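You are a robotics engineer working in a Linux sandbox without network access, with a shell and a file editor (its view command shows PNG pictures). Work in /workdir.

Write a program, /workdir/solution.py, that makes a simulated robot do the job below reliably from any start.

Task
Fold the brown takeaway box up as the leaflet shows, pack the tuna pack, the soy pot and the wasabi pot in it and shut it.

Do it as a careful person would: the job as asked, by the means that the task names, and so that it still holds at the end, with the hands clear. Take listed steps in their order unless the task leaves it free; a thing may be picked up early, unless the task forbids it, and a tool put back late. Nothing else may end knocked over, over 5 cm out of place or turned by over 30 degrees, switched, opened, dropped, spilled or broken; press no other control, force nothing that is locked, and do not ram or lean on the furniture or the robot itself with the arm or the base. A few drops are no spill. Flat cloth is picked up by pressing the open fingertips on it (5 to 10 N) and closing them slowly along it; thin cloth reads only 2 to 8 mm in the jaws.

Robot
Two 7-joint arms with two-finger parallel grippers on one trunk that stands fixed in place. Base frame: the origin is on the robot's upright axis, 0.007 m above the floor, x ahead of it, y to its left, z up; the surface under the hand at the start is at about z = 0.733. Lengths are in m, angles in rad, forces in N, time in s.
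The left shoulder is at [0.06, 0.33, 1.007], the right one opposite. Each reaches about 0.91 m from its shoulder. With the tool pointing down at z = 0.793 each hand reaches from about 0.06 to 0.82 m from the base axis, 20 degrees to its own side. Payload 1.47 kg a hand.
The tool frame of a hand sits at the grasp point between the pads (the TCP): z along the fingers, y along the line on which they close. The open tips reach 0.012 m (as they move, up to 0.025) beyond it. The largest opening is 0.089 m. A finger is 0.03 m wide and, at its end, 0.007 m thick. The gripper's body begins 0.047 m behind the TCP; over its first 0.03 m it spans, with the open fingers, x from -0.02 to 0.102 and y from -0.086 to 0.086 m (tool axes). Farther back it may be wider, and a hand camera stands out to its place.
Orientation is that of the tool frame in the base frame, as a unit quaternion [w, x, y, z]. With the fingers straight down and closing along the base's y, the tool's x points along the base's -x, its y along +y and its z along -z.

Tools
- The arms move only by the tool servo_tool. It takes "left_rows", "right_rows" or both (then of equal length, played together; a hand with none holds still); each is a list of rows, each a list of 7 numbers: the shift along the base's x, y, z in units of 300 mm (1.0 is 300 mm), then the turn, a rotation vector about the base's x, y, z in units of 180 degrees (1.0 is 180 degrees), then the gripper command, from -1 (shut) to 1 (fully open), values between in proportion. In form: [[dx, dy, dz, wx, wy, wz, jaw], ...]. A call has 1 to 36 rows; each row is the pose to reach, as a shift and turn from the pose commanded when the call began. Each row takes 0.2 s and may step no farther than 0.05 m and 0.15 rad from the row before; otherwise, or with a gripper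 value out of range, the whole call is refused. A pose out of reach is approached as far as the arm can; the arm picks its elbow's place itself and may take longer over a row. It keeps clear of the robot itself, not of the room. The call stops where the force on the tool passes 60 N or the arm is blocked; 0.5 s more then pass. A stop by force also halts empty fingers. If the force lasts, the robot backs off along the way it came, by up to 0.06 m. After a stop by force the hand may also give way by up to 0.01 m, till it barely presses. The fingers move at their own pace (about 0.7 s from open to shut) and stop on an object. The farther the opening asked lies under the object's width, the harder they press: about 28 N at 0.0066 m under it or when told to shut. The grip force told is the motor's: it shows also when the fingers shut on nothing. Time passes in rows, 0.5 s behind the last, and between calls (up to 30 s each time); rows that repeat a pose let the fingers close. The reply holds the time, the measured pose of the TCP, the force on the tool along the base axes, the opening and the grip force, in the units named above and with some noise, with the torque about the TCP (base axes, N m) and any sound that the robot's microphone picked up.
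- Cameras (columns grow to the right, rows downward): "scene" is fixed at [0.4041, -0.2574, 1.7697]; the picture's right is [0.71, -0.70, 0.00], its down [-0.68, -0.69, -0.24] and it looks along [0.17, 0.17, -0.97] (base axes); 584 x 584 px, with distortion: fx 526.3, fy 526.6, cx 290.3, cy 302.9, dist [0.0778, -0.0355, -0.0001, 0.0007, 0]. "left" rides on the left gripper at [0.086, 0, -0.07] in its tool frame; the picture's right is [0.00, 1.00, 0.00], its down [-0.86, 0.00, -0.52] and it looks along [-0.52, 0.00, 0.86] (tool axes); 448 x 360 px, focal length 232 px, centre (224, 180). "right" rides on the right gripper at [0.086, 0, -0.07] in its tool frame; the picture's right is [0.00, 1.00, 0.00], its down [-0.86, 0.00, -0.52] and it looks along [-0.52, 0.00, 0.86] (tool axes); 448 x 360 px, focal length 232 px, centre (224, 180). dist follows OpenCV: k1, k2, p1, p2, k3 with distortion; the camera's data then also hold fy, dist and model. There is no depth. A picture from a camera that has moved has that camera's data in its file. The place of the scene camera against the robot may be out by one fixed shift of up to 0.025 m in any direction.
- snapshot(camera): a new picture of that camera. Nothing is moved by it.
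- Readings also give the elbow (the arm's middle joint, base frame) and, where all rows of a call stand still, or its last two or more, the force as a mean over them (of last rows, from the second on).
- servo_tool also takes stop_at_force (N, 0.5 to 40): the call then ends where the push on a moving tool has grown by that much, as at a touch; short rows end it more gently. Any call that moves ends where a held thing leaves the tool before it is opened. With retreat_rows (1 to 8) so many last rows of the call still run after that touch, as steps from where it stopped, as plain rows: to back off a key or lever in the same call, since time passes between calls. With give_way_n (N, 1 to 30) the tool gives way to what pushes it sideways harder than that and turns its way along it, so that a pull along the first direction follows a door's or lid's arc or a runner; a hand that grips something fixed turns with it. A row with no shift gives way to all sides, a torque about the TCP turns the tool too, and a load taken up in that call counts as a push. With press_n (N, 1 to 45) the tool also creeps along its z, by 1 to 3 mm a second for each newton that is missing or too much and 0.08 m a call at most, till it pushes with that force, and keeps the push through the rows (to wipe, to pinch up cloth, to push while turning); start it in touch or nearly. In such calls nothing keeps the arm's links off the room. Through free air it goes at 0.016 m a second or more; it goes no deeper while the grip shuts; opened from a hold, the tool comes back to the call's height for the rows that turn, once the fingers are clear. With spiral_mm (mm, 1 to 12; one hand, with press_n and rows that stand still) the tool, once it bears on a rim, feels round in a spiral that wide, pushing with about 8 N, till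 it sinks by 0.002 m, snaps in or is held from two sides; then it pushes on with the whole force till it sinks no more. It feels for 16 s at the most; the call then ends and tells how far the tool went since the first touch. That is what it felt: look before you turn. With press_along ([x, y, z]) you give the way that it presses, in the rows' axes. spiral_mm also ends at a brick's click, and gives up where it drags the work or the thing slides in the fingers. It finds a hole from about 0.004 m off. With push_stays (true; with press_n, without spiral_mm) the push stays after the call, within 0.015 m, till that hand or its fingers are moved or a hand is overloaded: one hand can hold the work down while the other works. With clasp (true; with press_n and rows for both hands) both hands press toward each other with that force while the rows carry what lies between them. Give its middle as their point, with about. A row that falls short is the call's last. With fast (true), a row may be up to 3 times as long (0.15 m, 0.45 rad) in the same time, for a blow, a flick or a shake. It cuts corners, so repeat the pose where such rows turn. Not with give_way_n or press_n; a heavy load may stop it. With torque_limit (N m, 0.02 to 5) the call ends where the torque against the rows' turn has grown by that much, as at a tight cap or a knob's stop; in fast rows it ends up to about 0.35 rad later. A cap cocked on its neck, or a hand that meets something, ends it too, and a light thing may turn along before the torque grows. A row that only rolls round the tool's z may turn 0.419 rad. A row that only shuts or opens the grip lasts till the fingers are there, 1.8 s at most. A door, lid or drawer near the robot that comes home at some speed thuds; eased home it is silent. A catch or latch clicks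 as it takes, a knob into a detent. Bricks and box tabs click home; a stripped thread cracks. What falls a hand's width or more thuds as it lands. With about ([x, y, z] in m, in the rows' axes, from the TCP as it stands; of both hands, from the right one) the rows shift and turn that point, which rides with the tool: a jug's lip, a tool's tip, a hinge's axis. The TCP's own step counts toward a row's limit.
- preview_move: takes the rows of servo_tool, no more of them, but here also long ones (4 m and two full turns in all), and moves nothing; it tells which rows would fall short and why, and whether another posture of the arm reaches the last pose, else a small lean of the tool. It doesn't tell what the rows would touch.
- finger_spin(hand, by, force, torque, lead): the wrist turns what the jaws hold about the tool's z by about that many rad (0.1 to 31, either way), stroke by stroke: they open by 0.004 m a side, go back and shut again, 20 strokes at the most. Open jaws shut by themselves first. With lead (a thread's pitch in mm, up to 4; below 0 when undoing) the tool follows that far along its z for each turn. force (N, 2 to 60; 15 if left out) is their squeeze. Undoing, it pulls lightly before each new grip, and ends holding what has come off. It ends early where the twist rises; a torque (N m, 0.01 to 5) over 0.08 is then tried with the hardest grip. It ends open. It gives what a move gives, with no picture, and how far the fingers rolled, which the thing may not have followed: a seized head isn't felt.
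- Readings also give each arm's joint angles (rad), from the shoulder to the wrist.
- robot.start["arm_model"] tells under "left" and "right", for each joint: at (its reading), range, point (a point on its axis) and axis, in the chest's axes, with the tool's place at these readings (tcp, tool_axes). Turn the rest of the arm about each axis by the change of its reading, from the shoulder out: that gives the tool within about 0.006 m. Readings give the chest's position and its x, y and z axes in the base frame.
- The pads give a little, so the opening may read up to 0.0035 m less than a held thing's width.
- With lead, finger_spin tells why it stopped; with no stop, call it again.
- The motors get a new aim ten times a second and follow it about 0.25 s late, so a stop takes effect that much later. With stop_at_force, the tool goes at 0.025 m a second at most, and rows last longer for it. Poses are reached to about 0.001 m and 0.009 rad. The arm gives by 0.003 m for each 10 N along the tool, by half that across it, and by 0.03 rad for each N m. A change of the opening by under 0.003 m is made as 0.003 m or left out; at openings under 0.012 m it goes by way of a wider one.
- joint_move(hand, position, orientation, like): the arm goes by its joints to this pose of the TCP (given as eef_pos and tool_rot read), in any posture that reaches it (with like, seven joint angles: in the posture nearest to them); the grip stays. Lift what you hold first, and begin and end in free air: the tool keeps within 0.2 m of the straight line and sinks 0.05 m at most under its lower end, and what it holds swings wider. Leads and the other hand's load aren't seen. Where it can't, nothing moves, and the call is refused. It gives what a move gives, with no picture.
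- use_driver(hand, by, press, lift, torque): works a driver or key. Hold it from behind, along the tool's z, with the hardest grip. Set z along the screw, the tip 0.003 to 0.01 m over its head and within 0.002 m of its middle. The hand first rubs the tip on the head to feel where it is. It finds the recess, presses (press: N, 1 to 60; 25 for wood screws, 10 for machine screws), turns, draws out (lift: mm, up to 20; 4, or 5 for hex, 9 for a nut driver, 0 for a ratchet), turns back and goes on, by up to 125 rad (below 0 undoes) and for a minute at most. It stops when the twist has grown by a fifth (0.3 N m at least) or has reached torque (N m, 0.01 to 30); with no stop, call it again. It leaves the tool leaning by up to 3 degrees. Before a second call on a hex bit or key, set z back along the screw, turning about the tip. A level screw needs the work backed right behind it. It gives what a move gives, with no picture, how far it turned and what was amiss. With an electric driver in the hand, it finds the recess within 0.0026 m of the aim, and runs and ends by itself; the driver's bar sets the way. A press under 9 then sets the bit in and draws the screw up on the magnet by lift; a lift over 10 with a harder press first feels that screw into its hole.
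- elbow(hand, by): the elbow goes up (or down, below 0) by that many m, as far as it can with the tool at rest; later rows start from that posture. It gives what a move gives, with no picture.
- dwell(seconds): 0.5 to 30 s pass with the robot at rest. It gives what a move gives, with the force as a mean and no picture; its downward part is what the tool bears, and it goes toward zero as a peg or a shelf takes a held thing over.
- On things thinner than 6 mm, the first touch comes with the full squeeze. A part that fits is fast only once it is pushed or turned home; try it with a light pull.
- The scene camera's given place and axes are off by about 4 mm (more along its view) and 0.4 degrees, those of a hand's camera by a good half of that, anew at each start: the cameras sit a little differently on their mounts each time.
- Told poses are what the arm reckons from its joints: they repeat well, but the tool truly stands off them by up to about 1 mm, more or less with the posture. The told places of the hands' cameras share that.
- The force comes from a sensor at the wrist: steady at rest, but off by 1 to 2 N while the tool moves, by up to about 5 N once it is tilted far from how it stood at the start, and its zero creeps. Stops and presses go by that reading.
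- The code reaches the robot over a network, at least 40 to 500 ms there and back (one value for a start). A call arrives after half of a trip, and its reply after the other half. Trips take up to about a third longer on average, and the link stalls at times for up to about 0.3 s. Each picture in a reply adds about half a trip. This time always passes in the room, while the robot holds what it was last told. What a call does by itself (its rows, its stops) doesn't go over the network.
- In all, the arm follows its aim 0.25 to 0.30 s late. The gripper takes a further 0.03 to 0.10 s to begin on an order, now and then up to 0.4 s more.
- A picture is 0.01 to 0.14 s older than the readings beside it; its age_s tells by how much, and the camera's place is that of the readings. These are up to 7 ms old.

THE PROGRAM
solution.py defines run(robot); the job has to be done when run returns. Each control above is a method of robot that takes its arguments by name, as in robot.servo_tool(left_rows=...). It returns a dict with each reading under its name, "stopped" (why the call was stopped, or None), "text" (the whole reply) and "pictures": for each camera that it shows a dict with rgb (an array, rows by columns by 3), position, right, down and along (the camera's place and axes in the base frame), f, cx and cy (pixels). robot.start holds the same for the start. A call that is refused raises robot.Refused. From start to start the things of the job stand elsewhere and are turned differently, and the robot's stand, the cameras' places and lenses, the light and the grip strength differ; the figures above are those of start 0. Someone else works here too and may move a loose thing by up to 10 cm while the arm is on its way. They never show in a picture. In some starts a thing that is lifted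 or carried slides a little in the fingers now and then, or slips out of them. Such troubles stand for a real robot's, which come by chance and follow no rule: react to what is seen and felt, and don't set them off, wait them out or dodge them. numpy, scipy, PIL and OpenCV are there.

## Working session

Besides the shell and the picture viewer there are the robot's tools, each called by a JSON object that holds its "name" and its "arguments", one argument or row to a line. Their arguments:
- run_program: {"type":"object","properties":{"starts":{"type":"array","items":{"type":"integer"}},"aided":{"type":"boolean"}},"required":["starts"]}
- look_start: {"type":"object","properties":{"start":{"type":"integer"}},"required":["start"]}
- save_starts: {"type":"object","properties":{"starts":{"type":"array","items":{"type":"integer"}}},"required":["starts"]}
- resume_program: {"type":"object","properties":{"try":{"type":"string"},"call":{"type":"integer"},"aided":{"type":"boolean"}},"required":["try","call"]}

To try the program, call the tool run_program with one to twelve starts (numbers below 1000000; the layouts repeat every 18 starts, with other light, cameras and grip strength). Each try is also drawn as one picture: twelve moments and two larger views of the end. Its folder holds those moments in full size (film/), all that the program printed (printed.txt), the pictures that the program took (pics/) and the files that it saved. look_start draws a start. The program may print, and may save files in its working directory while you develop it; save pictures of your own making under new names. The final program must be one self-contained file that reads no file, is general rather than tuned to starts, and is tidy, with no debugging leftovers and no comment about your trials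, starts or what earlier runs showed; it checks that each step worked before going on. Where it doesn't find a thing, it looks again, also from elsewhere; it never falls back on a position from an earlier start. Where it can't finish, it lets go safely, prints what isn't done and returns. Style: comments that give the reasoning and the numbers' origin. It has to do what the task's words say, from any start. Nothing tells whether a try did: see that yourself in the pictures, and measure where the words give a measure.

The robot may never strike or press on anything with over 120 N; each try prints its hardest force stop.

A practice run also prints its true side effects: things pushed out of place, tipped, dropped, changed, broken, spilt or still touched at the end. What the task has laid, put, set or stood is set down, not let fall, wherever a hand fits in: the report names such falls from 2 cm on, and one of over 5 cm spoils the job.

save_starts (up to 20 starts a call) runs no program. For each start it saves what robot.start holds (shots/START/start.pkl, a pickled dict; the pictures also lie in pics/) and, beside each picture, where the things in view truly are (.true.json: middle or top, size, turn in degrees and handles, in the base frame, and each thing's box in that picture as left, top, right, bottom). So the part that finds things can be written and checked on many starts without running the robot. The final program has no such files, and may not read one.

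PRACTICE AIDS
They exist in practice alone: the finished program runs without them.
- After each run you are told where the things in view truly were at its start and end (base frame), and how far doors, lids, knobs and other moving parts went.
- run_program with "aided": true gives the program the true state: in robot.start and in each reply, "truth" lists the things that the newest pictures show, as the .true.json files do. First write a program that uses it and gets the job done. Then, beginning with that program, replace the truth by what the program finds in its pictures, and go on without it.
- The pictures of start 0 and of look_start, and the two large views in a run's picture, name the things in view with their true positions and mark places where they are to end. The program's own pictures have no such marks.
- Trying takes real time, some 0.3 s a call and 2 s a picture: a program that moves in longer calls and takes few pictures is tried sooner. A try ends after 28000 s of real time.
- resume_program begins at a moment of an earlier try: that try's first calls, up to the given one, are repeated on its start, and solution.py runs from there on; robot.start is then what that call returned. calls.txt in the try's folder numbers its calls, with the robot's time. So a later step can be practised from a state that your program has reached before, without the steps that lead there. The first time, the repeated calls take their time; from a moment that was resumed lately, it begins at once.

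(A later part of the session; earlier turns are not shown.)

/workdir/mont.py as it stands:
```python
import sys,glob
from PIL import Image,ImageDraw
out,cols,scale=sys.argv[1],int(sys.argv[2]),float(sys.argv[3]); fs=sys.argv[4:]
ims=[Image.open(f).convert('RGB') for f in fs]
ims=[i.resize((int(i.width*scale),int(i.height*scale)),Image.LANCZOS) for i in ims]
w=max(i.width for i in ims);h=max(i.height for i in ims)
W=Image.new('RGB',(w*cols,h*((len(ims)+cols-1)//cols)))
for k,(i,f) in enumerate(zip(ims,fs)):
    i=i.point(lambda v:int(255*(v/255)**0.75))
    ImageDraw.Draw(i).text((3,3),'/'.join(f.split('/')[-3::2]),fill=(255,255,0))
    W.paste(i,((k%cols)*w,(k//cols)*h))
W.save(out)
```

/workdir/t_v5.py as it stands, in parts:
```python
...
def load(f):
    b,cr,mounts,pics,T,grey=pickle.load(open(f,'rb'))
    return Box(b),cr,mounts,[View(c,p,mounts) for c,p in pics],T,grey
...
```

```bash
cd /workdir && cat runs/062_start7/log.txt | cut -c1-190 | sed -e 's/ +-([^)]*)//' -e 's/ w0.0//g' | head -150; cat runs/062_start7/printed.txt
```

```text
== survey call 0 t 0.0 box(44.0,-150.0,-4.5,-18.0) 
6  LOC (0.594,-0.248,-17.7) box(1.1,-1.9,0.6,-0.3) q0.89
    tuna pack [0.5852 0.4456] [101.7  48.9] [ 98.2 400.6   9.9] [0.102, 0.049, 0.019] -14.0
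    soy pot [0.5108 0.4492] [41.5 43.7] [ 40.8 331.2   8.9] [0.048, 0.048, 0.021] 
    wasabi pot [0.4519 0.1972] [47.1 43.3] [0.9 2.2 8.9] [0.048, 0.048, 0.021] 
front [ 0.308 -0.03 ] tray 0.10853601461127155
== place_blank call 6 t 9.8 box(1.1,-1.9,0.6,-0.3) 
16 touch L e(0,0,1) F(0.4,1.5,2.5) R e(0,-0,1) F(-0.2,-0.3,1.8) box(1.1,-1.9,0.6,-0.3)  [ 1.5245 -0.0336]
17 caged L e(0,0,1) F(0.5,1.6,2.7) R e(1,-1,1) F(1.0,-1.6,2.8) box(1.1,-1.9,1.6,-0.3) 
18 dragged L e(-0,0,1) F(1.5,-0.2,3.1) R e(1,-1,2) F(1.3,-3.8,5.0) box(-156.7,48.6,-0.6,18.7) 
22  LOC (0.456,-0.150,0.5) box(0.6,-1.8,-0.6,0.5) q0.73
== calibrate call 22 t 46.0 box(0.6,-1.8,-0.6,0.5) 
34  LOC (0.457,-0.152,0.6) box(-0.3,-0.5,-0.5,0.4) q0.00
1.0007025023835465 {'scene': array([ 0.7,  5.6, 12.5,  7.5, -1.7, -9.8]), 'left': array([-1.4, -1.2, -3.6, -2.2,  2.2,  9.6]), 'right': array([ 2.6, -2. , -2.3, -3. , -3.5,  1.1])}
== fold_near_side call 34 t 59.3 box(-0.3,-0.5,-0.5,0.4) 
46 peel push L e(-3,-6,9) F(-4.5,-3.1,17.6) R e(6,-1,2) F(10.9,0.2,-0.1) w81.8 box(-0.3,-0.5,-0.5,0.4) 
47 peel 15 R e(5,-1,3) F(9.5,0.8,0.8) w81.8 box(-3.3,-0.4,19.5,0.4,tilt 13) bac=4 fs=6 ns=13
48 peel 30 R e(5,-1,4) F(9.8,0.7,3.5) w82.5 box(-11.3,-0.3,39.5,0.4,tilt 28) bac=8 fs=8 ns=28
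49 peel 44 R e(5,-0,5) F(9.6,0.8,5.5) w82.5 box(-22.3,-0.2,56.5,0.4,tilt 41) bac=13 fs=12 fro=2 ns=40
63  LOC (0.458,-0.153,0.1) box(-1.1,-0.3,-1.5,-0.1) q0.59 ns:13/15
65 bend 80 L e(4,-4,15) F(2.0,-2.5,20.2) R e(-3,-0,-1) F(-4.2,0.6,-1.1) w40.9 box(-0.1,0.7,-1.5,0.9) bac=0 fs=1 ns=75
68 bend peak L e(4,-4,15) F(2.0,-2.5,20.0) R e(-1,-0,-1) F(-2.9,-0.9,-0.6) w40.9 box(-0.1,0.7,-1.5,0.9) ns=88
69 bend rest box(-0.1,0.7,-1.5,0.9) ns=48
71 bend 80 L e(4,-4,15) F(1.9,-2.2,20.2) R e(-1,0,-1) F(-2.9,-0.1,-2.4) box(-0.1,0.7,-1.5,0.9) ns=84
74 bend peak L e(4,-4,15) F(1.8,-1.9,20.2) R e(2,1,4) F(-2.1,-1.7,6.7) box(-0.1,0.7,-1.5,0.9) nbe=-51 nfe=-51 ns=152
75 bend rest box(-0.1,0.7,-1.5,0.9) nbe=-26 nfe=-26 ns=89
79  LOC (0.458,-0.151,0.8) box(-0.8,0.3,-1.5,0.2) q0.67 ns:89/89 nfe:-27/-26 nbe:-26/-26
    shows near side 34 135
== fold_far_side call 79 t 149.1 box(-0.8,0.3,-1.5,0.2) nbe=-26 nfe=-26 ns=89
89 swing L e(-3,1,0) F(-2.9,2.0,-2.6) w3.3 R e(5,2,12) F(0.1,1.5,18.8) box(29.2,0.8,67.5,0.2,tilt 49) bac=16 fs=45 fw=5 lid=7 ns=47
92 swung box(-0.8,-0.7,-0.5,0.2) bac=1 fs=21 fw=1 lid=-1 nbe=-23 ns=75
102  LOC (0.458,-0.152,0.7) box(-0.6,0.2,-1.5,0.3) q0.46 ns:80/79 nbe:-23/-23 fs:22/21
104 bend 80 L e(3,-5,14) F(0.5,-1.7,21.7) R e(0,-0,-1) F(3.7,0.5,-3.8) w40.9 box(-0.6,0.2,-1.5,0.3) fs=78 ns=79
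107 bend peak L e(3,-5,14) F(0.3,-1.5,21.9) R e(2,-2,1) F(3.4,-1.6,-1.0) w40.3 box(-0.6,0.2,-1.5,0.3) fs=87
108 bend rest box(-0.6,0.2,-1.5,0.3) fs=48
110 bend 80 L e(2,-5,14) F(0.3,-1.2,21.9) R e(-0,-0,-0) F(2.8,-0.1,-1.7) box(-0.6,0.2,-1.5,0.3) fs=85
113 bend peak L e(2,-5,14) F(0.3,-1.3,21.6) R e(5,0,10) F(1.5,-1.7,15.4) box(-1.6,0.3,-1.5,0.3) fbe=-39 ffe=-39 fs=150
114 bend rest box(-1.6,0.3,-1.5,0.3) fbe=-17 ffe=-17 fs=86
118  LOC (0.457,-0.151,0.4) box(-0.6,-0.8,-1.5,0.6) q0.58 ns:80/79 nfe:-27/-25 nbe:-23/-23 fs:87/86 ffe:-18/-17 fbe:-17/-17
    shows far side 45 137
== fold_back_ears call 118 t 227.6 box(-0.6,-0.8,-1.5,0.6) fbe=-17 ffe=-17 fs=86 nbe=-23 nfe=-25 ns=79
128  LOC (0.457,-0.151,0.5) box(-0.5,-0.5,-1.5,0.5) q0.60 ns:79/79 nfe:-26/-25 nbe:-23/-23 fs:87/86 ffe:-19/-17 fbe:-17/-17
131 ear peak box(-0.5,-0.5,-1.5,0.5) fbe=140 fs=82
132 ear rest box(-0.5,-0.5,-1.5,0.5) fbe=81
135  LOC (0.456,-0.151,0.3) box(-0.4,-0.5,-1.5,0.7) q0.55 ns:78/79 nbe:-23/-23 fs:83/82 ffe:-18/-17
    shows far back ear 0 78
138 ear peak box(-0.4,-0.5,-1.5,-0.3) nbe=141 ns=85
139 ear rest box(-0.4,-0.5,-1.5,-0.3) nbe=82
142  LOC (0.456,-0.152,0.3) box(-0.4,-0.3,-1.5,-0.3) q0.67 ns:84/84 fs:83/82 ffe:-18/-17
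    shows near back ear 0 78
   ! 143 ['stopped in row 2 (left hand): the held thing left the tool; the commanded pose is now the measured one']
== fold_front_ears call 145 t 276.6 box(-0.4,0.7,-1.5,0.7) fbe=81 ffe=-17 fs=82 nbe=82 nfe=-25 ns=84
154  LOC (0.457,-0.151,0.4) box(-0.9,-0.0,-1.5,0.6) q0.61 ns:84/84 nfe:-19/-25 fs:83/82 ffe:-17/-17
157 ear peak box(-0.9,-0.0,-1.5,0.6) ffe=140
158 ear rest box(-0.9,-0.0,-1.5,0.6) ffe=80
161  LOC (0.457,-0.151,0.4) box(-1.4,0.2,-1.5,0.6) q0.61 ns:82/84 fs:84/83
    shows far front ear 5 51
164 ear peak box(-1.4,0.2,-1.5,0.6) nfe=139
165 ear rest box(-1.4,0.2,-1.5,0.6) nfe=80
168  LOC (0.457,-0.151,0.6) box(-0.9,0.5,-1.5,0.4) q0.62 ns:85/84 fs:83/83
    shows near front ear 11 67
   ! 169 ['stopped in row 2 (right hand): the held thing left the tool; the commanded pose is now the measured one']
== crease_front call 170 t 324.2 box(-0.9,0.5,-1.5,0.4) fbe=81 ffe=80 fs=83 nbe=82 nfe=80 ns=84
174  LOC (0.457,-0.151,0.5) box(-0.6,0.4,-1.5,0.5) q0.78 ns:84/84 fs:83/83
182 swing L e(3,-3,8) F(1.5,-2.5,15.3) R e(-1,-4,0) F(-2.8,-4.9,1.1) w3.3 box(-0.4,17.3,57.5,0.5,tilt 36) fro=30 nfe=85 ns=90 top=5
185 swung box(0.4,0.3,-1.5,-0.5) fro=12 nfe=80 ns=88 top=1
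195  LOC (0.457,-0.151,0.4) box(-0.5,-0.3,-1.5,0.6) q0.61 ns:90/88 fs:83/83 fro:12/12
== right_sides call 195 t 366.2 box(-0.5,-0.3,-1.5,0.6) fbe=81 ffe=80 fs=83 fro=12 nbe=81 nfe=80 ns=88
197 nudge L e(2,1,0) F(4.0,-0.1,-0.6) box(-0.5,-0.3,-1.5,0.6) fs=90
200 nudge L e(-3,-0,-0) F(-4.5,2.7,1.2) box(-0.5,-0.3,-1.5,0.6) fs=87 fro=10 ns=90
205  LOC (0.458,-0.151,0.4) box(-1.1,-0.3,-1.5,0.6) q0.59 ns:90/88 fs:88/87 fro:11/10
== raise_front call 205 t 385.6 box(-1.1,-0.3,-1.5,0.6) fbe=81 ffe=80 fs=87 fro=10 nbe=81 nfe=80 ns=88
207 front 90 L e(2,1,1) F(1.2,2.3,2.7) box(-1.1,-1.3,-1.5,0.6) ffe=86 fs=82 fro=71 inn=12 nfe=86 ns=83 top=25
208 over L e(0,1,1) F(-0.3,4.3,1.8) box(-1.1,-1.3,-1.5,0.6) ffe=98 fro=91 nfe=100 top=51
209 flat L e(1,-4,9) F(-2.2,1.5,13.9) box(-1.1,-1.3,-1.5,0.6) ffe=89 fs=90 fro=80 nfe=89 ns=90 top=94
210 rest box(-1.1,-1.3,-1.5,0.6) ffe=84 fs=87 fro=48 inn=2 nfe=85 ns=88 top=53
== lock_front call 210 t 407.8 box(-1.1,-1.3,-1.5,0.6) fbe=81 ffe=84 fs=87 fro=48 nbe=81 nfe=85 ns=88 top=53
   ! 212 ['stopped in row 25 (left hand): the held thing left the tool; the commanded pose is now the measured one']
213 roll L e(1,-1,3) F(0.2,0.6,4.0) w26.4 box(-1.1,-1.3,-1.5,0.6) ffe=90 fs=90 fro=90 inn=56 nfe=90 ns=90 top=98
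214 squeeze L e(1,-2,4) F(0.6,-0.8,5.7) w23.8 box(-1.1,-1.3,-1.5,0.6) inn=64
215 squeeze L e(1,-3,5) F(-0.6,-1.4,6.4) w20.1 box(-1.1,-1.3,-1.5,0.6) inn=81 top=84 20.6
   ! 216 ['stopped in row 1 (right hand): the held thing left the tool; the commanded pose is now the measured one']
217 free L e(1,-2,5) F(0.0,2.7,6.9) w16.8 box(-1.1,-1.3,-1.5,0.6) inn=93 top=77
   ! 218 ['fingers rolled: -0.105', 'strokes: 1']
219 squeeze 45 L e(1,0,-0) F(0.5,1.0,-0.8) w9.6 box(-3.1,-2.3,-0.5,-0.4) inn=101 top=79
== seat_tabs call 221 t 434.5 box(-3.1,-1.3,-1.5,-0.4) fbe=81 ffe=90 fs=89 fro=90 inn=100 nbe=81 nfe=90 ns=90 top=80
   ! 223 ['heard: click, click']
226 seat L e(7,-7,23) F(2.6,-1.4,30.8) box(-2.5,-1.7,-0.5,-0.4) inn=87 top=93
== bring_box_near call 227 t 444.7 box(-6.4,4.3,-0.5,-0.4) fbe=81 ffe=90 fs=90 fro=90 inn=87 nbe=81 nfe=90 ns=90 top=93
235  LOC (0.455,-0.139,-0.2) box(-0.6,-0.9,-0.5,0.2) q0.73
== refold_back_ears call 235 t 453.0 box(-0.6,-0.9,-0.5,0.2) fbe=81 ffe=90 fs=90 fro=90 inn=88 nbe=81 nfe=90 ns=90 top=93
238 ear peak box(0.3,0.1,-0.5,0.2) fbe=158
239 ear rest box(-0.6,-0.9,-0.5,0.2) fbe=93
242  LOC (0.455,-0.139,-0.1) box(-0.7,-0.5,-0.5,0.1) q0.60
    shows far back ear 0 0
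244 ear peak box(-1.7,-0.5,-0.5,0.1) nbe=158
245 ear rest box(-0.7,-0.5,-0.5,0.1) nbe=93
248  LOC (0.455,-0.140,-0.3) box(-0.5,-0.3,-0.5,0.3) q0.70
    shows near back ear 0 0
== crease_lid call 248 t 482.6 box(-0.5,-0.3,-0.5,0.3) fbe=93 ffe=90 fs=90 fro=90 inn=88 nbe=93 nfe=90 ns=90 top=93
254 wing twist R e(-1,2,-1) F(0.7,2.8,-2.3) w3.3 box(-0.6,14.6,53.5,0.3,tilt 35) fw=59 inn=88
260 wing twist R e(1,1,-1) F(0.9,3.0,-2.5) w3.3 box(-1.6,14.6,53.5,0.3,tilt 35) fw=30 lid=-3 nw=104
267 back up R e(-0,-0,-0) F(-0.9,-0.9,-3.6) w3.3 box(0.4,1.7,2.5,0.3,tilt 2) bac=85 fla=-5 lid=8 nw=52
274 lid creased box(-0.6,0.7,-1.5,0.3) bac=27 fla=29 lid=-2 top=91
277  LOC (0.455,-0.138,0.1) box(-1.4,-1.4,-1.5,-0.1) q0.67 bac:26/27 fla:28/29 nw:51/52
== fold_wing_and_flap call 277 t 564.9 box(-1.4,-1.4,-1.5,-0.1) bac=27 fbe=92 ffe=90 fs=90 fw=30 fla=29 fro=89 inn=88 lid=-2 nbe=92 nfe=90 ns=90 nw=52 top=91
285 lid held L e(2,-5,13) F(0.0,-1.5,15.4) box(-1.4,-5.4,23.5,-0.1,tilt 15) bac=15 lid=0
287 bend 80 L e(2,-5,13) F(-0.1,-1.3,15.4) R e(1,-0,-0) F(3.8,-0.1,-3.0) box(-1.4,-5.4,23.5,-0.1,tilt 15) fw=85
290 bend peak L e(2,-5,13) F(0.2,-1.5,15.1) R e(0,-1,3) F(-1.1,0.0,5.0) box(-1.4,-5.4,23.5,-0.1,tilt 15) fw=163
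291 bend rest box(-1.4,-5.4,23.5,-0.1,tilt 15) fw=96
294 bend 80 L e(2,-5,13) F(-0.2,-1.3,15.6) R e(-0,-1,-0) F(-0.9,-2.8,-1.2) box(-1.4,-5.4,23.5,-0.1,tilt 15) fla=90
297 bend peak L e(2,-5,13) F(0.0,-1.4,15.5) R e(1,1,2) F(0.5,0.8,3.3) box(-1.4,-5.4,23.5,-0.1,tilt 15) fla=166
298 bend rest box(-1.4,-5.4,23.5,-0.1,tilt 15) fla=98
305  LOC (0.455,-0.138,0.1) box(-0.8,-1.4,-1.5,-0.1) q0.86 bac:18/18 fw:96/96 nw:52/52
    shows far wing 39 97
== tuna call 305 t 635.3 box(-0.8,-1.4,-1.5,-0.1) bac=18 fbe=92 ffe=90 fs=90 fw=96 fla=98 fro=89 inn=88 nbe=92 nfe=90 ns=90 nw=52 top=91
    tuna pack [0.4588 0.0859] [97.3 48.8] [-1.2 -1.1 12. ] [0.102, 0.049, 0.019] -0.9
    soy pot [0.4563 0.1795] [47.  44.7] [ 0.3  1.5 11. ] [0.048, 0.048, 0.021] 
    wasabi pot [0.4511 0.2584] [46.2 45.1] [ 0.1  1.4 11. ] [0.048, 0.048, 0.021] 
    tuna pack [0.4588 0.0867] [92.5 49.1] [-1.2 -0.3 12. ] [0.102, 0.049, 0.019] -0.4
320 grip L e(0,0,1) F(0.7,1.3,-1.0) w48.8 box(-0.8,-1.4,-1.5,-0.1) bac=18 25.9
321 carried L e(0,0,-0) F(1.3,1.3,-2.1) w48.8 box(-0.8,-1.4,-1.5,-0.1) 
325 set L e(-0,-0,0) F(-0.1,-0.1,1.0) w59.1 box(-0.8,-1.4,-1.5,-0.1) 
    tuna pack [ 0.4202 -0.1406] [99.9 48.8] [ 0.2  0.4 12. ] [0.102, 0.049, 0.019] 0.0
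== soy call 328 t 680.6 box(-0.8,-1.4,-1.5,-0.1) bac=18 fbe=92 ffe=90 fs=90 fw=96 fla=98 fro=89 inn=88 nbe=92 nfe=90 ns=90 nw=52 top=91
    soy pot [0.4557 0.1786] [44.9 44. ] [-0.3  0.6 11. ] [0.048, 0.048, 0.021] 
    wasabi pot [0.4518 0.2575] [46. 45.] [ 0.8  0.5 11. ] [0.048, 0.048, 0.021] 
    wasabi pot [0.4502 0.2595] [47.3 44.8] [-0.8  2.5 11. ] [0.048, 0.048, 0.021] 
335 grip L e(-1,0,-0) F(-0.2,-0.1,1.6) w47.5 box(-0.8,-1.4,-1.5,-0.1)  25.5
336 carried L e(-0,0,-2) F(0.2,0.2,0.3) w47.5 box(-0.8,-1.4,-1.5,-0.1) 
340 set L e(-0,-0,-0) F(0.0,0.2,0.2) w57.1 box(-0.8,-1.4,-1.5,-0.1) 
    tuna pack [ 0.4197 -0.1411] [101.   47.8] [-0.3 -0.1 12. ] [0.102, 0.049, 0.019] 0.0
    tuna pack [ 0.4212 -0.1422] [96.8 47.2] [ 1.2 -1.2 12. ] [0.102, 0.049, 0.019] 0.0
== wasabi call 345 t 712.4 box(-0.8,-1.4,-1.5,-0.1) bac=18 fbe=92 ffe=90 fs=90 fw=96 fla=98 fro=89 inn=88 nbe=92 nfe=90 ns=90 nw=52 top=91
    wasabi pot [0.4517 0.2575] [46. 46.] [ 0.7  0.5 11. ] [0.048, 0.048, 0.021] 
    wasabi pot [0.4514 0.2588] [45.9 45.3] [ 0.4  1.8 11. ] [0.048, 0.048, 0.021] 
352 grip L e(0,-0,0) F(0.3,0.1,0.8) w47.9 box(-0.8,-1.4,-1.5,-0.1)  25.5
353 carried L e(-0,-0,-0) F(0.0,0.1,0.1) w47.9 box(-0.8,-1.4,-1.5,-0.1) 
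357 set L e(-0,0,0) F(0.0,-0.1,0.4) w57.8 box(-0.8,-1.4,-1.5,-0.1) 
    tuna pack [ 0.4201 -0.1411] [101.   48.7] [ 0.1 -0.1 12. ] [0.102, 0.049, 0.019] 0.0
    wasabi pot [ 0.4918 -0.1086] [48.1 46.7] [ 0.8  1.4 11. ] [0.048, 0.048, 0.021] 
== tuck_lid call 360 t 742.4 box(-0.8,-1.4,-1.5,-0.1) bac=18 fbe=92 ffe=90 fs=90 fw=96 fla=98 fro=89 inn=88 nbe=92 nfe=90 ns=90 nw=52 top=91
365  LOC (0.455,-0.137,-0.1) box(-1.5,-1.5,-1.5,0.1) q0.86 bac:18/18 fw:96/96 nw:52/52
367 squared L e(0,1,1) F(-0.7,0.1,0.2) w9.6 box(-1.5,0.5,-0.5,0.1) 
374 held L e(8,-5,19) F(3.8,-2.0,29.7) box(-1.4,-1.2,-1.5,0.1) inn=84 top=95
377 tuck R e(-3,-1,-3) F(-7.1,-1.1,-1.2) w69.3 box(-1.4,-0.2,-0.5,0.1) bac=91 lid=53 nw=105
378 tucked R e(0,-1,-0) F(0.5,0.1,1.0) w68.0 box(-1.4,-0.2,-1.5,0.1) lid=65 nw=88
382 down R e(-0,1,-0) F(-0.7,1.4,0.1) w68.0 box(-1.4,-0.2,-0.5,0.1) lid=91
== check_lid call 383 t 800.8 box(-1.4,-0.2,-0.5,0.1) bac=90 fbe=92 ffe=90 fs=90 fw=96 fla=97 fro=90 inn=84 lid=91 nbe=92 nfe=90 ns=90 nw=88 top=95
388  LOC (0.455,-0.137,-0.1) box(-1.4,-0.4,-0.5,0.1) q0.86
The box is folded, packed and shut.
```

View /workdir/runs/062_start7/film.png

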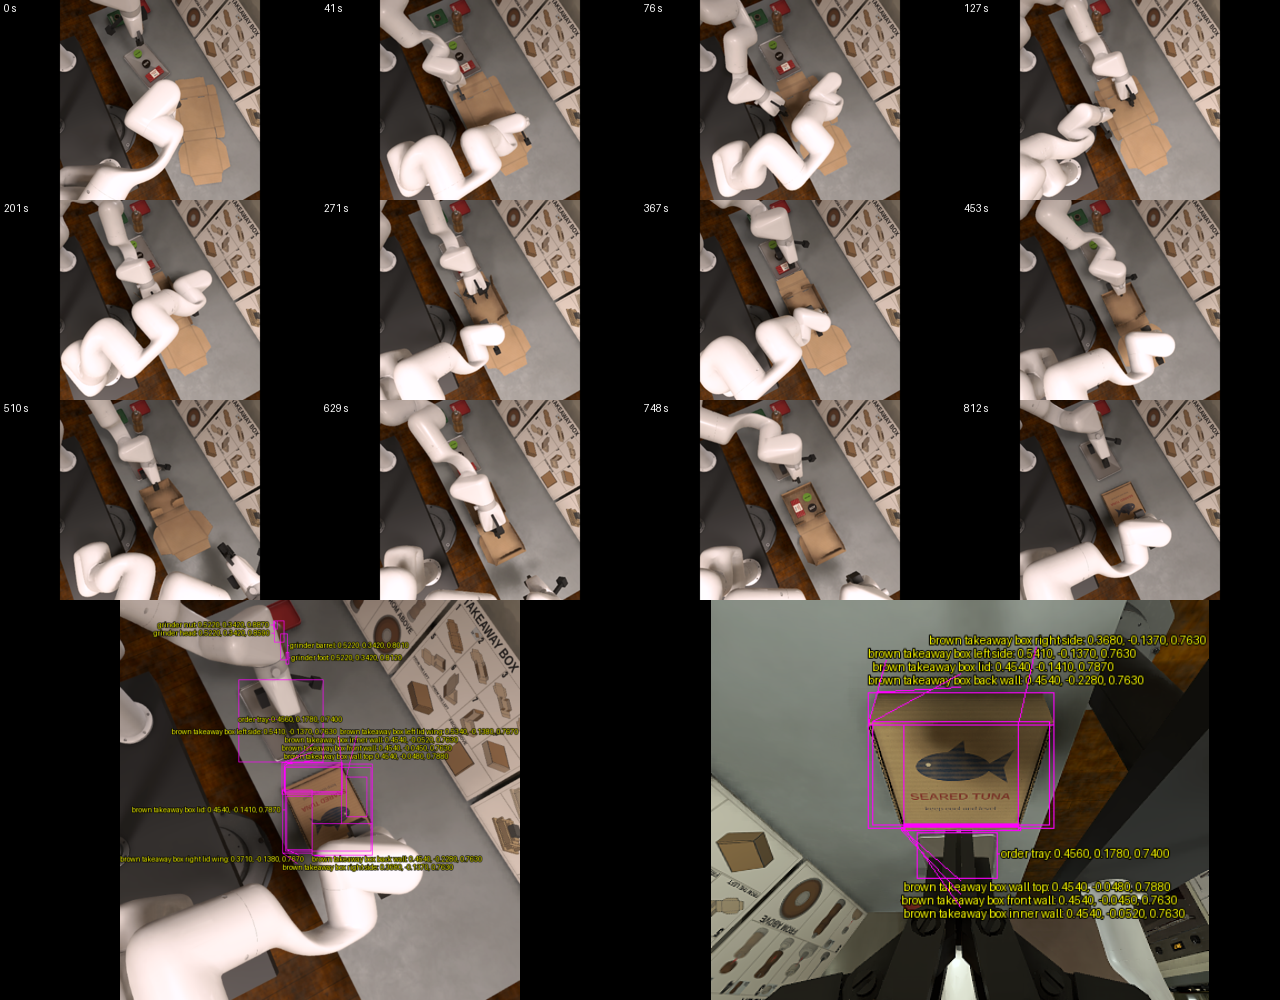

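```bash
cd /workdir && ls runs/062_start7/pics | head; python3 mont.py v/a.png 3 1.3 $(ls runs/062_start7/pics/*.png | head -3); cat t_g2.py; cat t_g.py; cat shots/7/pics/*scene*.true.json | python3 -c "
import json,sys
d=json.load(sys.stdin)
for t in (d if isinstance(d,list) else d.get('things',d)):
    if 'takeaway box ' not in t['name']: print(t)
"
```

```text
000_left.json
000_left.png
000_right.json
000_right.png
000_scene.json
000_scene.png
005_left.json
005_left.png
006_right.json
006_right.png
from t_g import *
def pic(f):
    j=json.load(open(f[:-4]+'.json')); p={k:np.array(v) if isinstance(v,list) else v for k,v in j.items()}; p['rgb']=cv2.imread(f)[...,::-1]; return View('left',p,M)
if __name__=='__main__':
 for d,s,ns in (('053_start0',0,[]),('053_start7',7,[]),('053_start11',11,[]),('053_start3',3,[341]),('051_start8',8,[]),('060_start5',5,[345,347,357,360,370,372,383]),('053_start64',10,[339,341,351,353,365,367,378])):
    T=truth(s); v=pic(f'runs/{d.replace("060","053")}/pics/005_left.png'); grey=grey_of(v)
    if s==10: T=load(sorted(glob.glob(f'runs/{d}/look*.pkl'))[0])[4]
    for n in [5]+ns:
        if n!=5: v=pic(f'runs/{d}/pics/{n}_left.png')
        F=find_goods(v,np.array([0.55,0.1,T[TUNA]['centre'][2]+0.01]),0.35,grey)
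        print(d,n,*[f"{k[0]} {(g.middle-T[k]['centre'])[:2]*1e3} {(np.array(g[2:])-T[k]['size'][:2])*1e3} {dev.misfit[k][0]:.1f};" for k,g in F.items()])
from t_v2 import *
import t_v2
dev.misfit={}
M={c:np.zeros(6) for c in CAMERAS}
def truth(s):
    T={}
    for f in glob.glob(f'shots/{s}/pics/*.true.json'):
        d=json.load(open(f))
        for t in (d if isinstance(d,list) else d['things']): T[t['name']]=t
    return T
def grey_of(v):
    m=(v.light>np.median(v.light)-0.3)&(np.abs(v.warmth-grey_warmth(v))<0.08); return np.median(v.rgb[m],axis=0)
R=collections.defaultdict(list); miss=[]
def check(tag,v,T,mid,half,grey):
    F=find_goods(v,mid,half,grey)
    for k in GOODS:
        if k not in T: continue
        c=np.array(T[k]['centre']); vis=np.isfinite(v.sample(v.light,level_grid(c,0.05 if k==TUNA else 0.03,0.01))).all()
        if k in F:
            g=F[k]; e=(g.middle-c)*1e3
            if np.hypot(*e[:2])>(45 if v.camera=='scene' else 15): print('FALSE',tag,k,g.middle*1e3,dev.misfit[k])
            else: R[v.camera=='scene',k].append([e[0],e[1],(g.length-T[k]['size'][0])*1e3,(g.width-T[k]['size'][1])*1e3,wrap(np.degrees(np.arctan2(g.along[1],g.along[0]))-T[k]['yaw'],180)*(k==TUNA),dev.misfit[k][0]*10,dev.misfit[k][1]*100])
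        elif vis:
            im=np.nan_to_num(v.sample(v.rgb,level_grid(c,0.07,0.001))).clip(0,255).astype(np.uint8).copy(); cv2.putText(im,tag,(0,10),0,0.4,(255,255,0)); miss.append(im)
if __name__=='__main__':
  for d in sorted(glob.glob('shots/*')):
    s=d[6:]; st=pickle.load(open(d+'/start.pkl','rb')); T=truth(s)
    for c in ('left','scene'):
        v=View(c,st['pictures'][c],M); check(s+c[0],v,T,np.array([0.55,0.15,T[TUNA]['centre'][2]+0.01]),0.4,grey_of(v))
  for k,e in R.items(): e=np.array(e); print(k,len(e),'mean',e.mean(0),'sd',e.std(0),'max',np.abs(e).max(0))
  while len(miss)%10: miss.append(0*miss[0])
  cv2.imwrite('v/m.png',np.vstack([np.hstack(miss[i:i+10]) for i in range(0,len(miss),10)])[...,::-1])
{'name': 'brown takeaway box', 'centre': [0.594, -0.25, 0.737], 'size': [0.173, 0.183, 0.003], 'yaw': 162.0, 'tilt': 0, 'foot_top_z': [0.736, 0.739], 'box': [346, 277, 451, 385]}
{'name': 'tuna pack', 'centre': [0.487, 0.045, 0.749], 'size': [0.102, 0.049, 0.019], 'yaw': 14.0, 'tilt': 0, 'foot_top_z': [0.74, 0.759], 'box': [248, 191, 303, 241]}
{'name': 'soy pot', 'centre': [0.47, 0.118, 0.75], 'size': [0.048, 0.048, 0.021], 'yaw': 14.0, 'tilt': 0, 'foot_top_z': [0.74, 0.761], 'box': [239, 174, 264, 200]}
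{'name': 'wasabi pot', 'centre': [0.451, 0.195, 0.75], 'size': [0.048, 0.048, 0.021], 'yaw': 14.0, 'tilt': 0, 'foot_top_z': [0.74, 0.761], 'box': [214, 144, 239, 171]}
{'name': 'grinder nut', 'centre': [0.522, 0.342, 0.887], 'size': [0.023, 0.022, 0.015], 'yaw': -88.0, 'tilt': 0, 'foot_top_z': [0.88, 0.894]}
{'name': 'grinder head', 'centre': [0.522, 0.342, 0.859], 'size': [0.055, 0.055, 0.04], 'yaw': -88.0, 'tilt': 0, 'foot_top_z': [0.839, 0.88]}
{'name': 'order tray', 'centre': [0.47, 0.118, 0.74], 'size': [0.155, 0.253, 0.008], 'yaw': 14.0, 'tilt': 0, 'foot_top_z': [0.736, 0.744], 'box': [184, 123, 321, 259]}
{'name': 'grinder barrel', 'centre': [0.522, 0.342, 0.801], 'size': [0.057, 0.057, 0.091], 'yaw': -88.0, 'tilt': 0, 'foot_top_z': [0.756, 0.846], 'box': [240, 61, 244, 88]}
{'name': 'grinder foot', 'centre': [0.522, 0.342, 0.812], 'size': [0.063, 0.063, 0.153], 'yaw': -88.0, 'tilt': 0, 'foot_top_z': [0.736, 0.889], 'box': [241, 76, 246, 98]}
```

View /workdir/v/a.png

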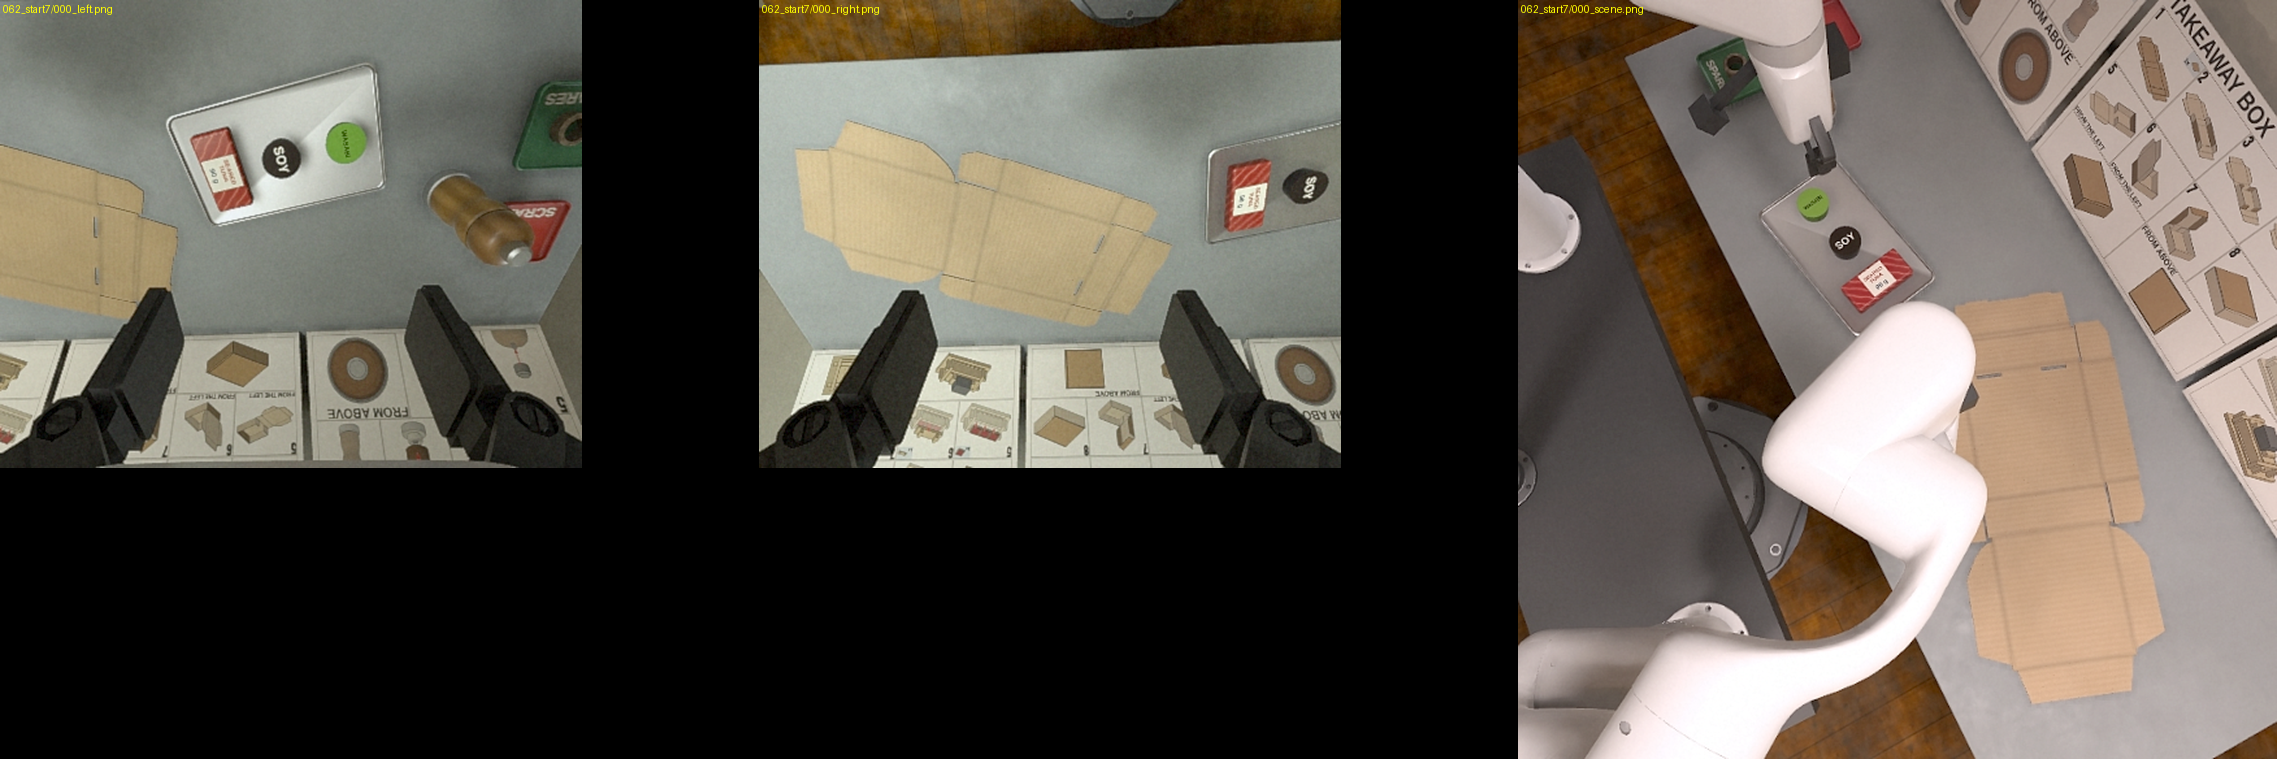

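```bash
cd /workdir && python3 mont.py v/a.png 3 1.0 runs/062_start{7,0,8,11,13,17}/pics/005_left.png; for d in runs/062*; do head -7 $d/log.txt | cut -c1-150; done
```

```text
== survey call 0 t 0.0 box(101.0,-116.0,-6.5,-9.0) 
6  LOC (0.655,-0.214,-8.6) box(-3.5,-2.8,-0.7,-0.4) q0.94 +-(0.2,0.3,0.07)
    tuna pack [0.5701 0.0618] [105.1  48.2] [ 1.1  2.8 11.2] [0.106, 0.051, 0.02] 0.1
    soy pot [0.579 0.139] [42. 40.] [ 1.   3.  11.2] [0.046, 0.046, 0.02] 
    wasabi pot [0.588 0.218] [46. 44.] [ 1.   3.  11.2] [0.046, 0.046, 0.02] 
front [ 0.356 -0.09 ] tray -0.002549977896801203
== place_blank call 6 t 9.7 box(-3.5,-2.8,-0.7,-0.4) 
== survey call 0 t 0.0 box(46.0,-190.0,-6.5,13.0) 
6  LOC (0.596,-0.288,12.8) box(-0.9,-2.0,3.0,0.2) q0.82 +-(0.2,0.3,0.07)
    tuna pack [0.6868 0.2373] [97.2 47.5] [-2.2  3.3  6.5] [0.095, 0.046, 0.02] -0.4
    soy pot [0.659  0.1635] [44. 43.] [-4.   2.5  7.5] [0.047, 0.047, 0.02] 
    wasabi pot [0.6332 0.0872] [46.4 45.6] [-2.8  3.2  7.5] [0.047, 0.047, 0.02] 
front [ 0.404 -0.03 ] tray 0.006809459914713708
== place_blank call 6 t 8.1 box(-0.9,-2.0,3.0,0.2) 
== survey call 0 t 0.0 box(81.0,-110.0,-1.5,-8.0) 
6  LOC (0.633,-0.209,-7.8) box(-1.4,-1.3,-1.9,-0.2) q0.95 +-(0.2,0.3,0.06)
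    tuna pack [0.6815 0.2069] [102.9  47.9] [ 0.5  0.9 11.4] [0.101, 0.049, 0.02] 0.3
    soy pot [0.6345 0.159 ] [40. 39.] [ 0.5  2.  11.4] [0.042, 0.042, 0.021] 
    wasabi pot [0.5865 0.1075] [42.4 42.4] [ 1.5  2.5 11.4] [0.042, 0.042, 0.021] 
front [ 0.404 -0.02 ] tray 0.0090122058607204
== place_blank call 6 t 9.7 box(-1.4,-1.3,-1.9,-0.2) 
== survey call 0 t 0.0 box(108.0,-94.0,0.5,-45.0) 
6  LOC (0.657,-0.193,-44.9) box(1.6,-0.4,-3.5,-0.1) q0.92 +-(0.2,0.2,0.07)
    tuna pack [0.7173 0.1012] [100.2  45.1] [-0.7 -0.8 14. ] [0.099, 0.048, 0.019] 0.1
    soy pot [0.6556 0.14  ] [44.  42.9] [-1.4 -0.  14. ] [0.046, 0.046, 0.019] 
    wasabi pot [0.5926 0.1797] [44.7 44.3] [-1.4 -0.3 14. ] [0.046, 0.046, 0.019] 
front [0.44 0.25] tray -5.113907546802632e-06
== place_blank call 6 t 8.8 box(1.6,-0.4,-3.5,-0.1) 
== survey call 0 t 0.0 box(44.0,-150.0,-4.5,-18.0) 
6  LOC (0.594,-0.248,-17.7) box(1.1,-1.9,0.6,-0.3) q0.89 +-(0.2,0.3,0.06)
    tuna pack [0.5852 0.4456] [101.7  48.9] [ 98.2 400.6   9.9] [0.102, 0.049, 0.019] -14.0
    soy pot [0.5108 0.4492] [41.5 43.7] [ 40.8 331.2   8.9] [0.048, 0.048, 0.021] 
    wasabi pot [0.4519 0.1972] [47.1 43.3] [0.9 2.2 8.9] [0.048, 0.048, 0.021] 
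front [ 0.308 -0.03 ] tray 0.10853601461127155
== place_blank call 6 t 9.8 box(1.1,-1.9,0.6,-0.3) 
== survey call 0 t 0.0 box(58.0,-101.0,9.5,5.0) 
6  LOC (0.605,-0.200,5.4) box(3.1,-1.5,1.8,-0.4) q0.97 +-(0.2,0.2,0.06)
    tuna pack [0.5865 0.2022] [100.1  50.2] [-4.5  0.2  8.7] [0.096, 0.046, 0.02] 0.6
    soy pot [0.6177 0.1384] [46.1 44.7] [-4.3  0.4  7.7] [0.045, 0.045, 0.022] 
    wasabi pot [0.6506 0.0717] [45.3 44.8] [-3.4  0.7  7.7] [0.045, 0.045, 0.022] 
front [0.432 0.12 ] tray -0.01519397524199681
== place_blank call 6 t 9.2 box(3.1,-1.5,1.8,-0.4) 
```

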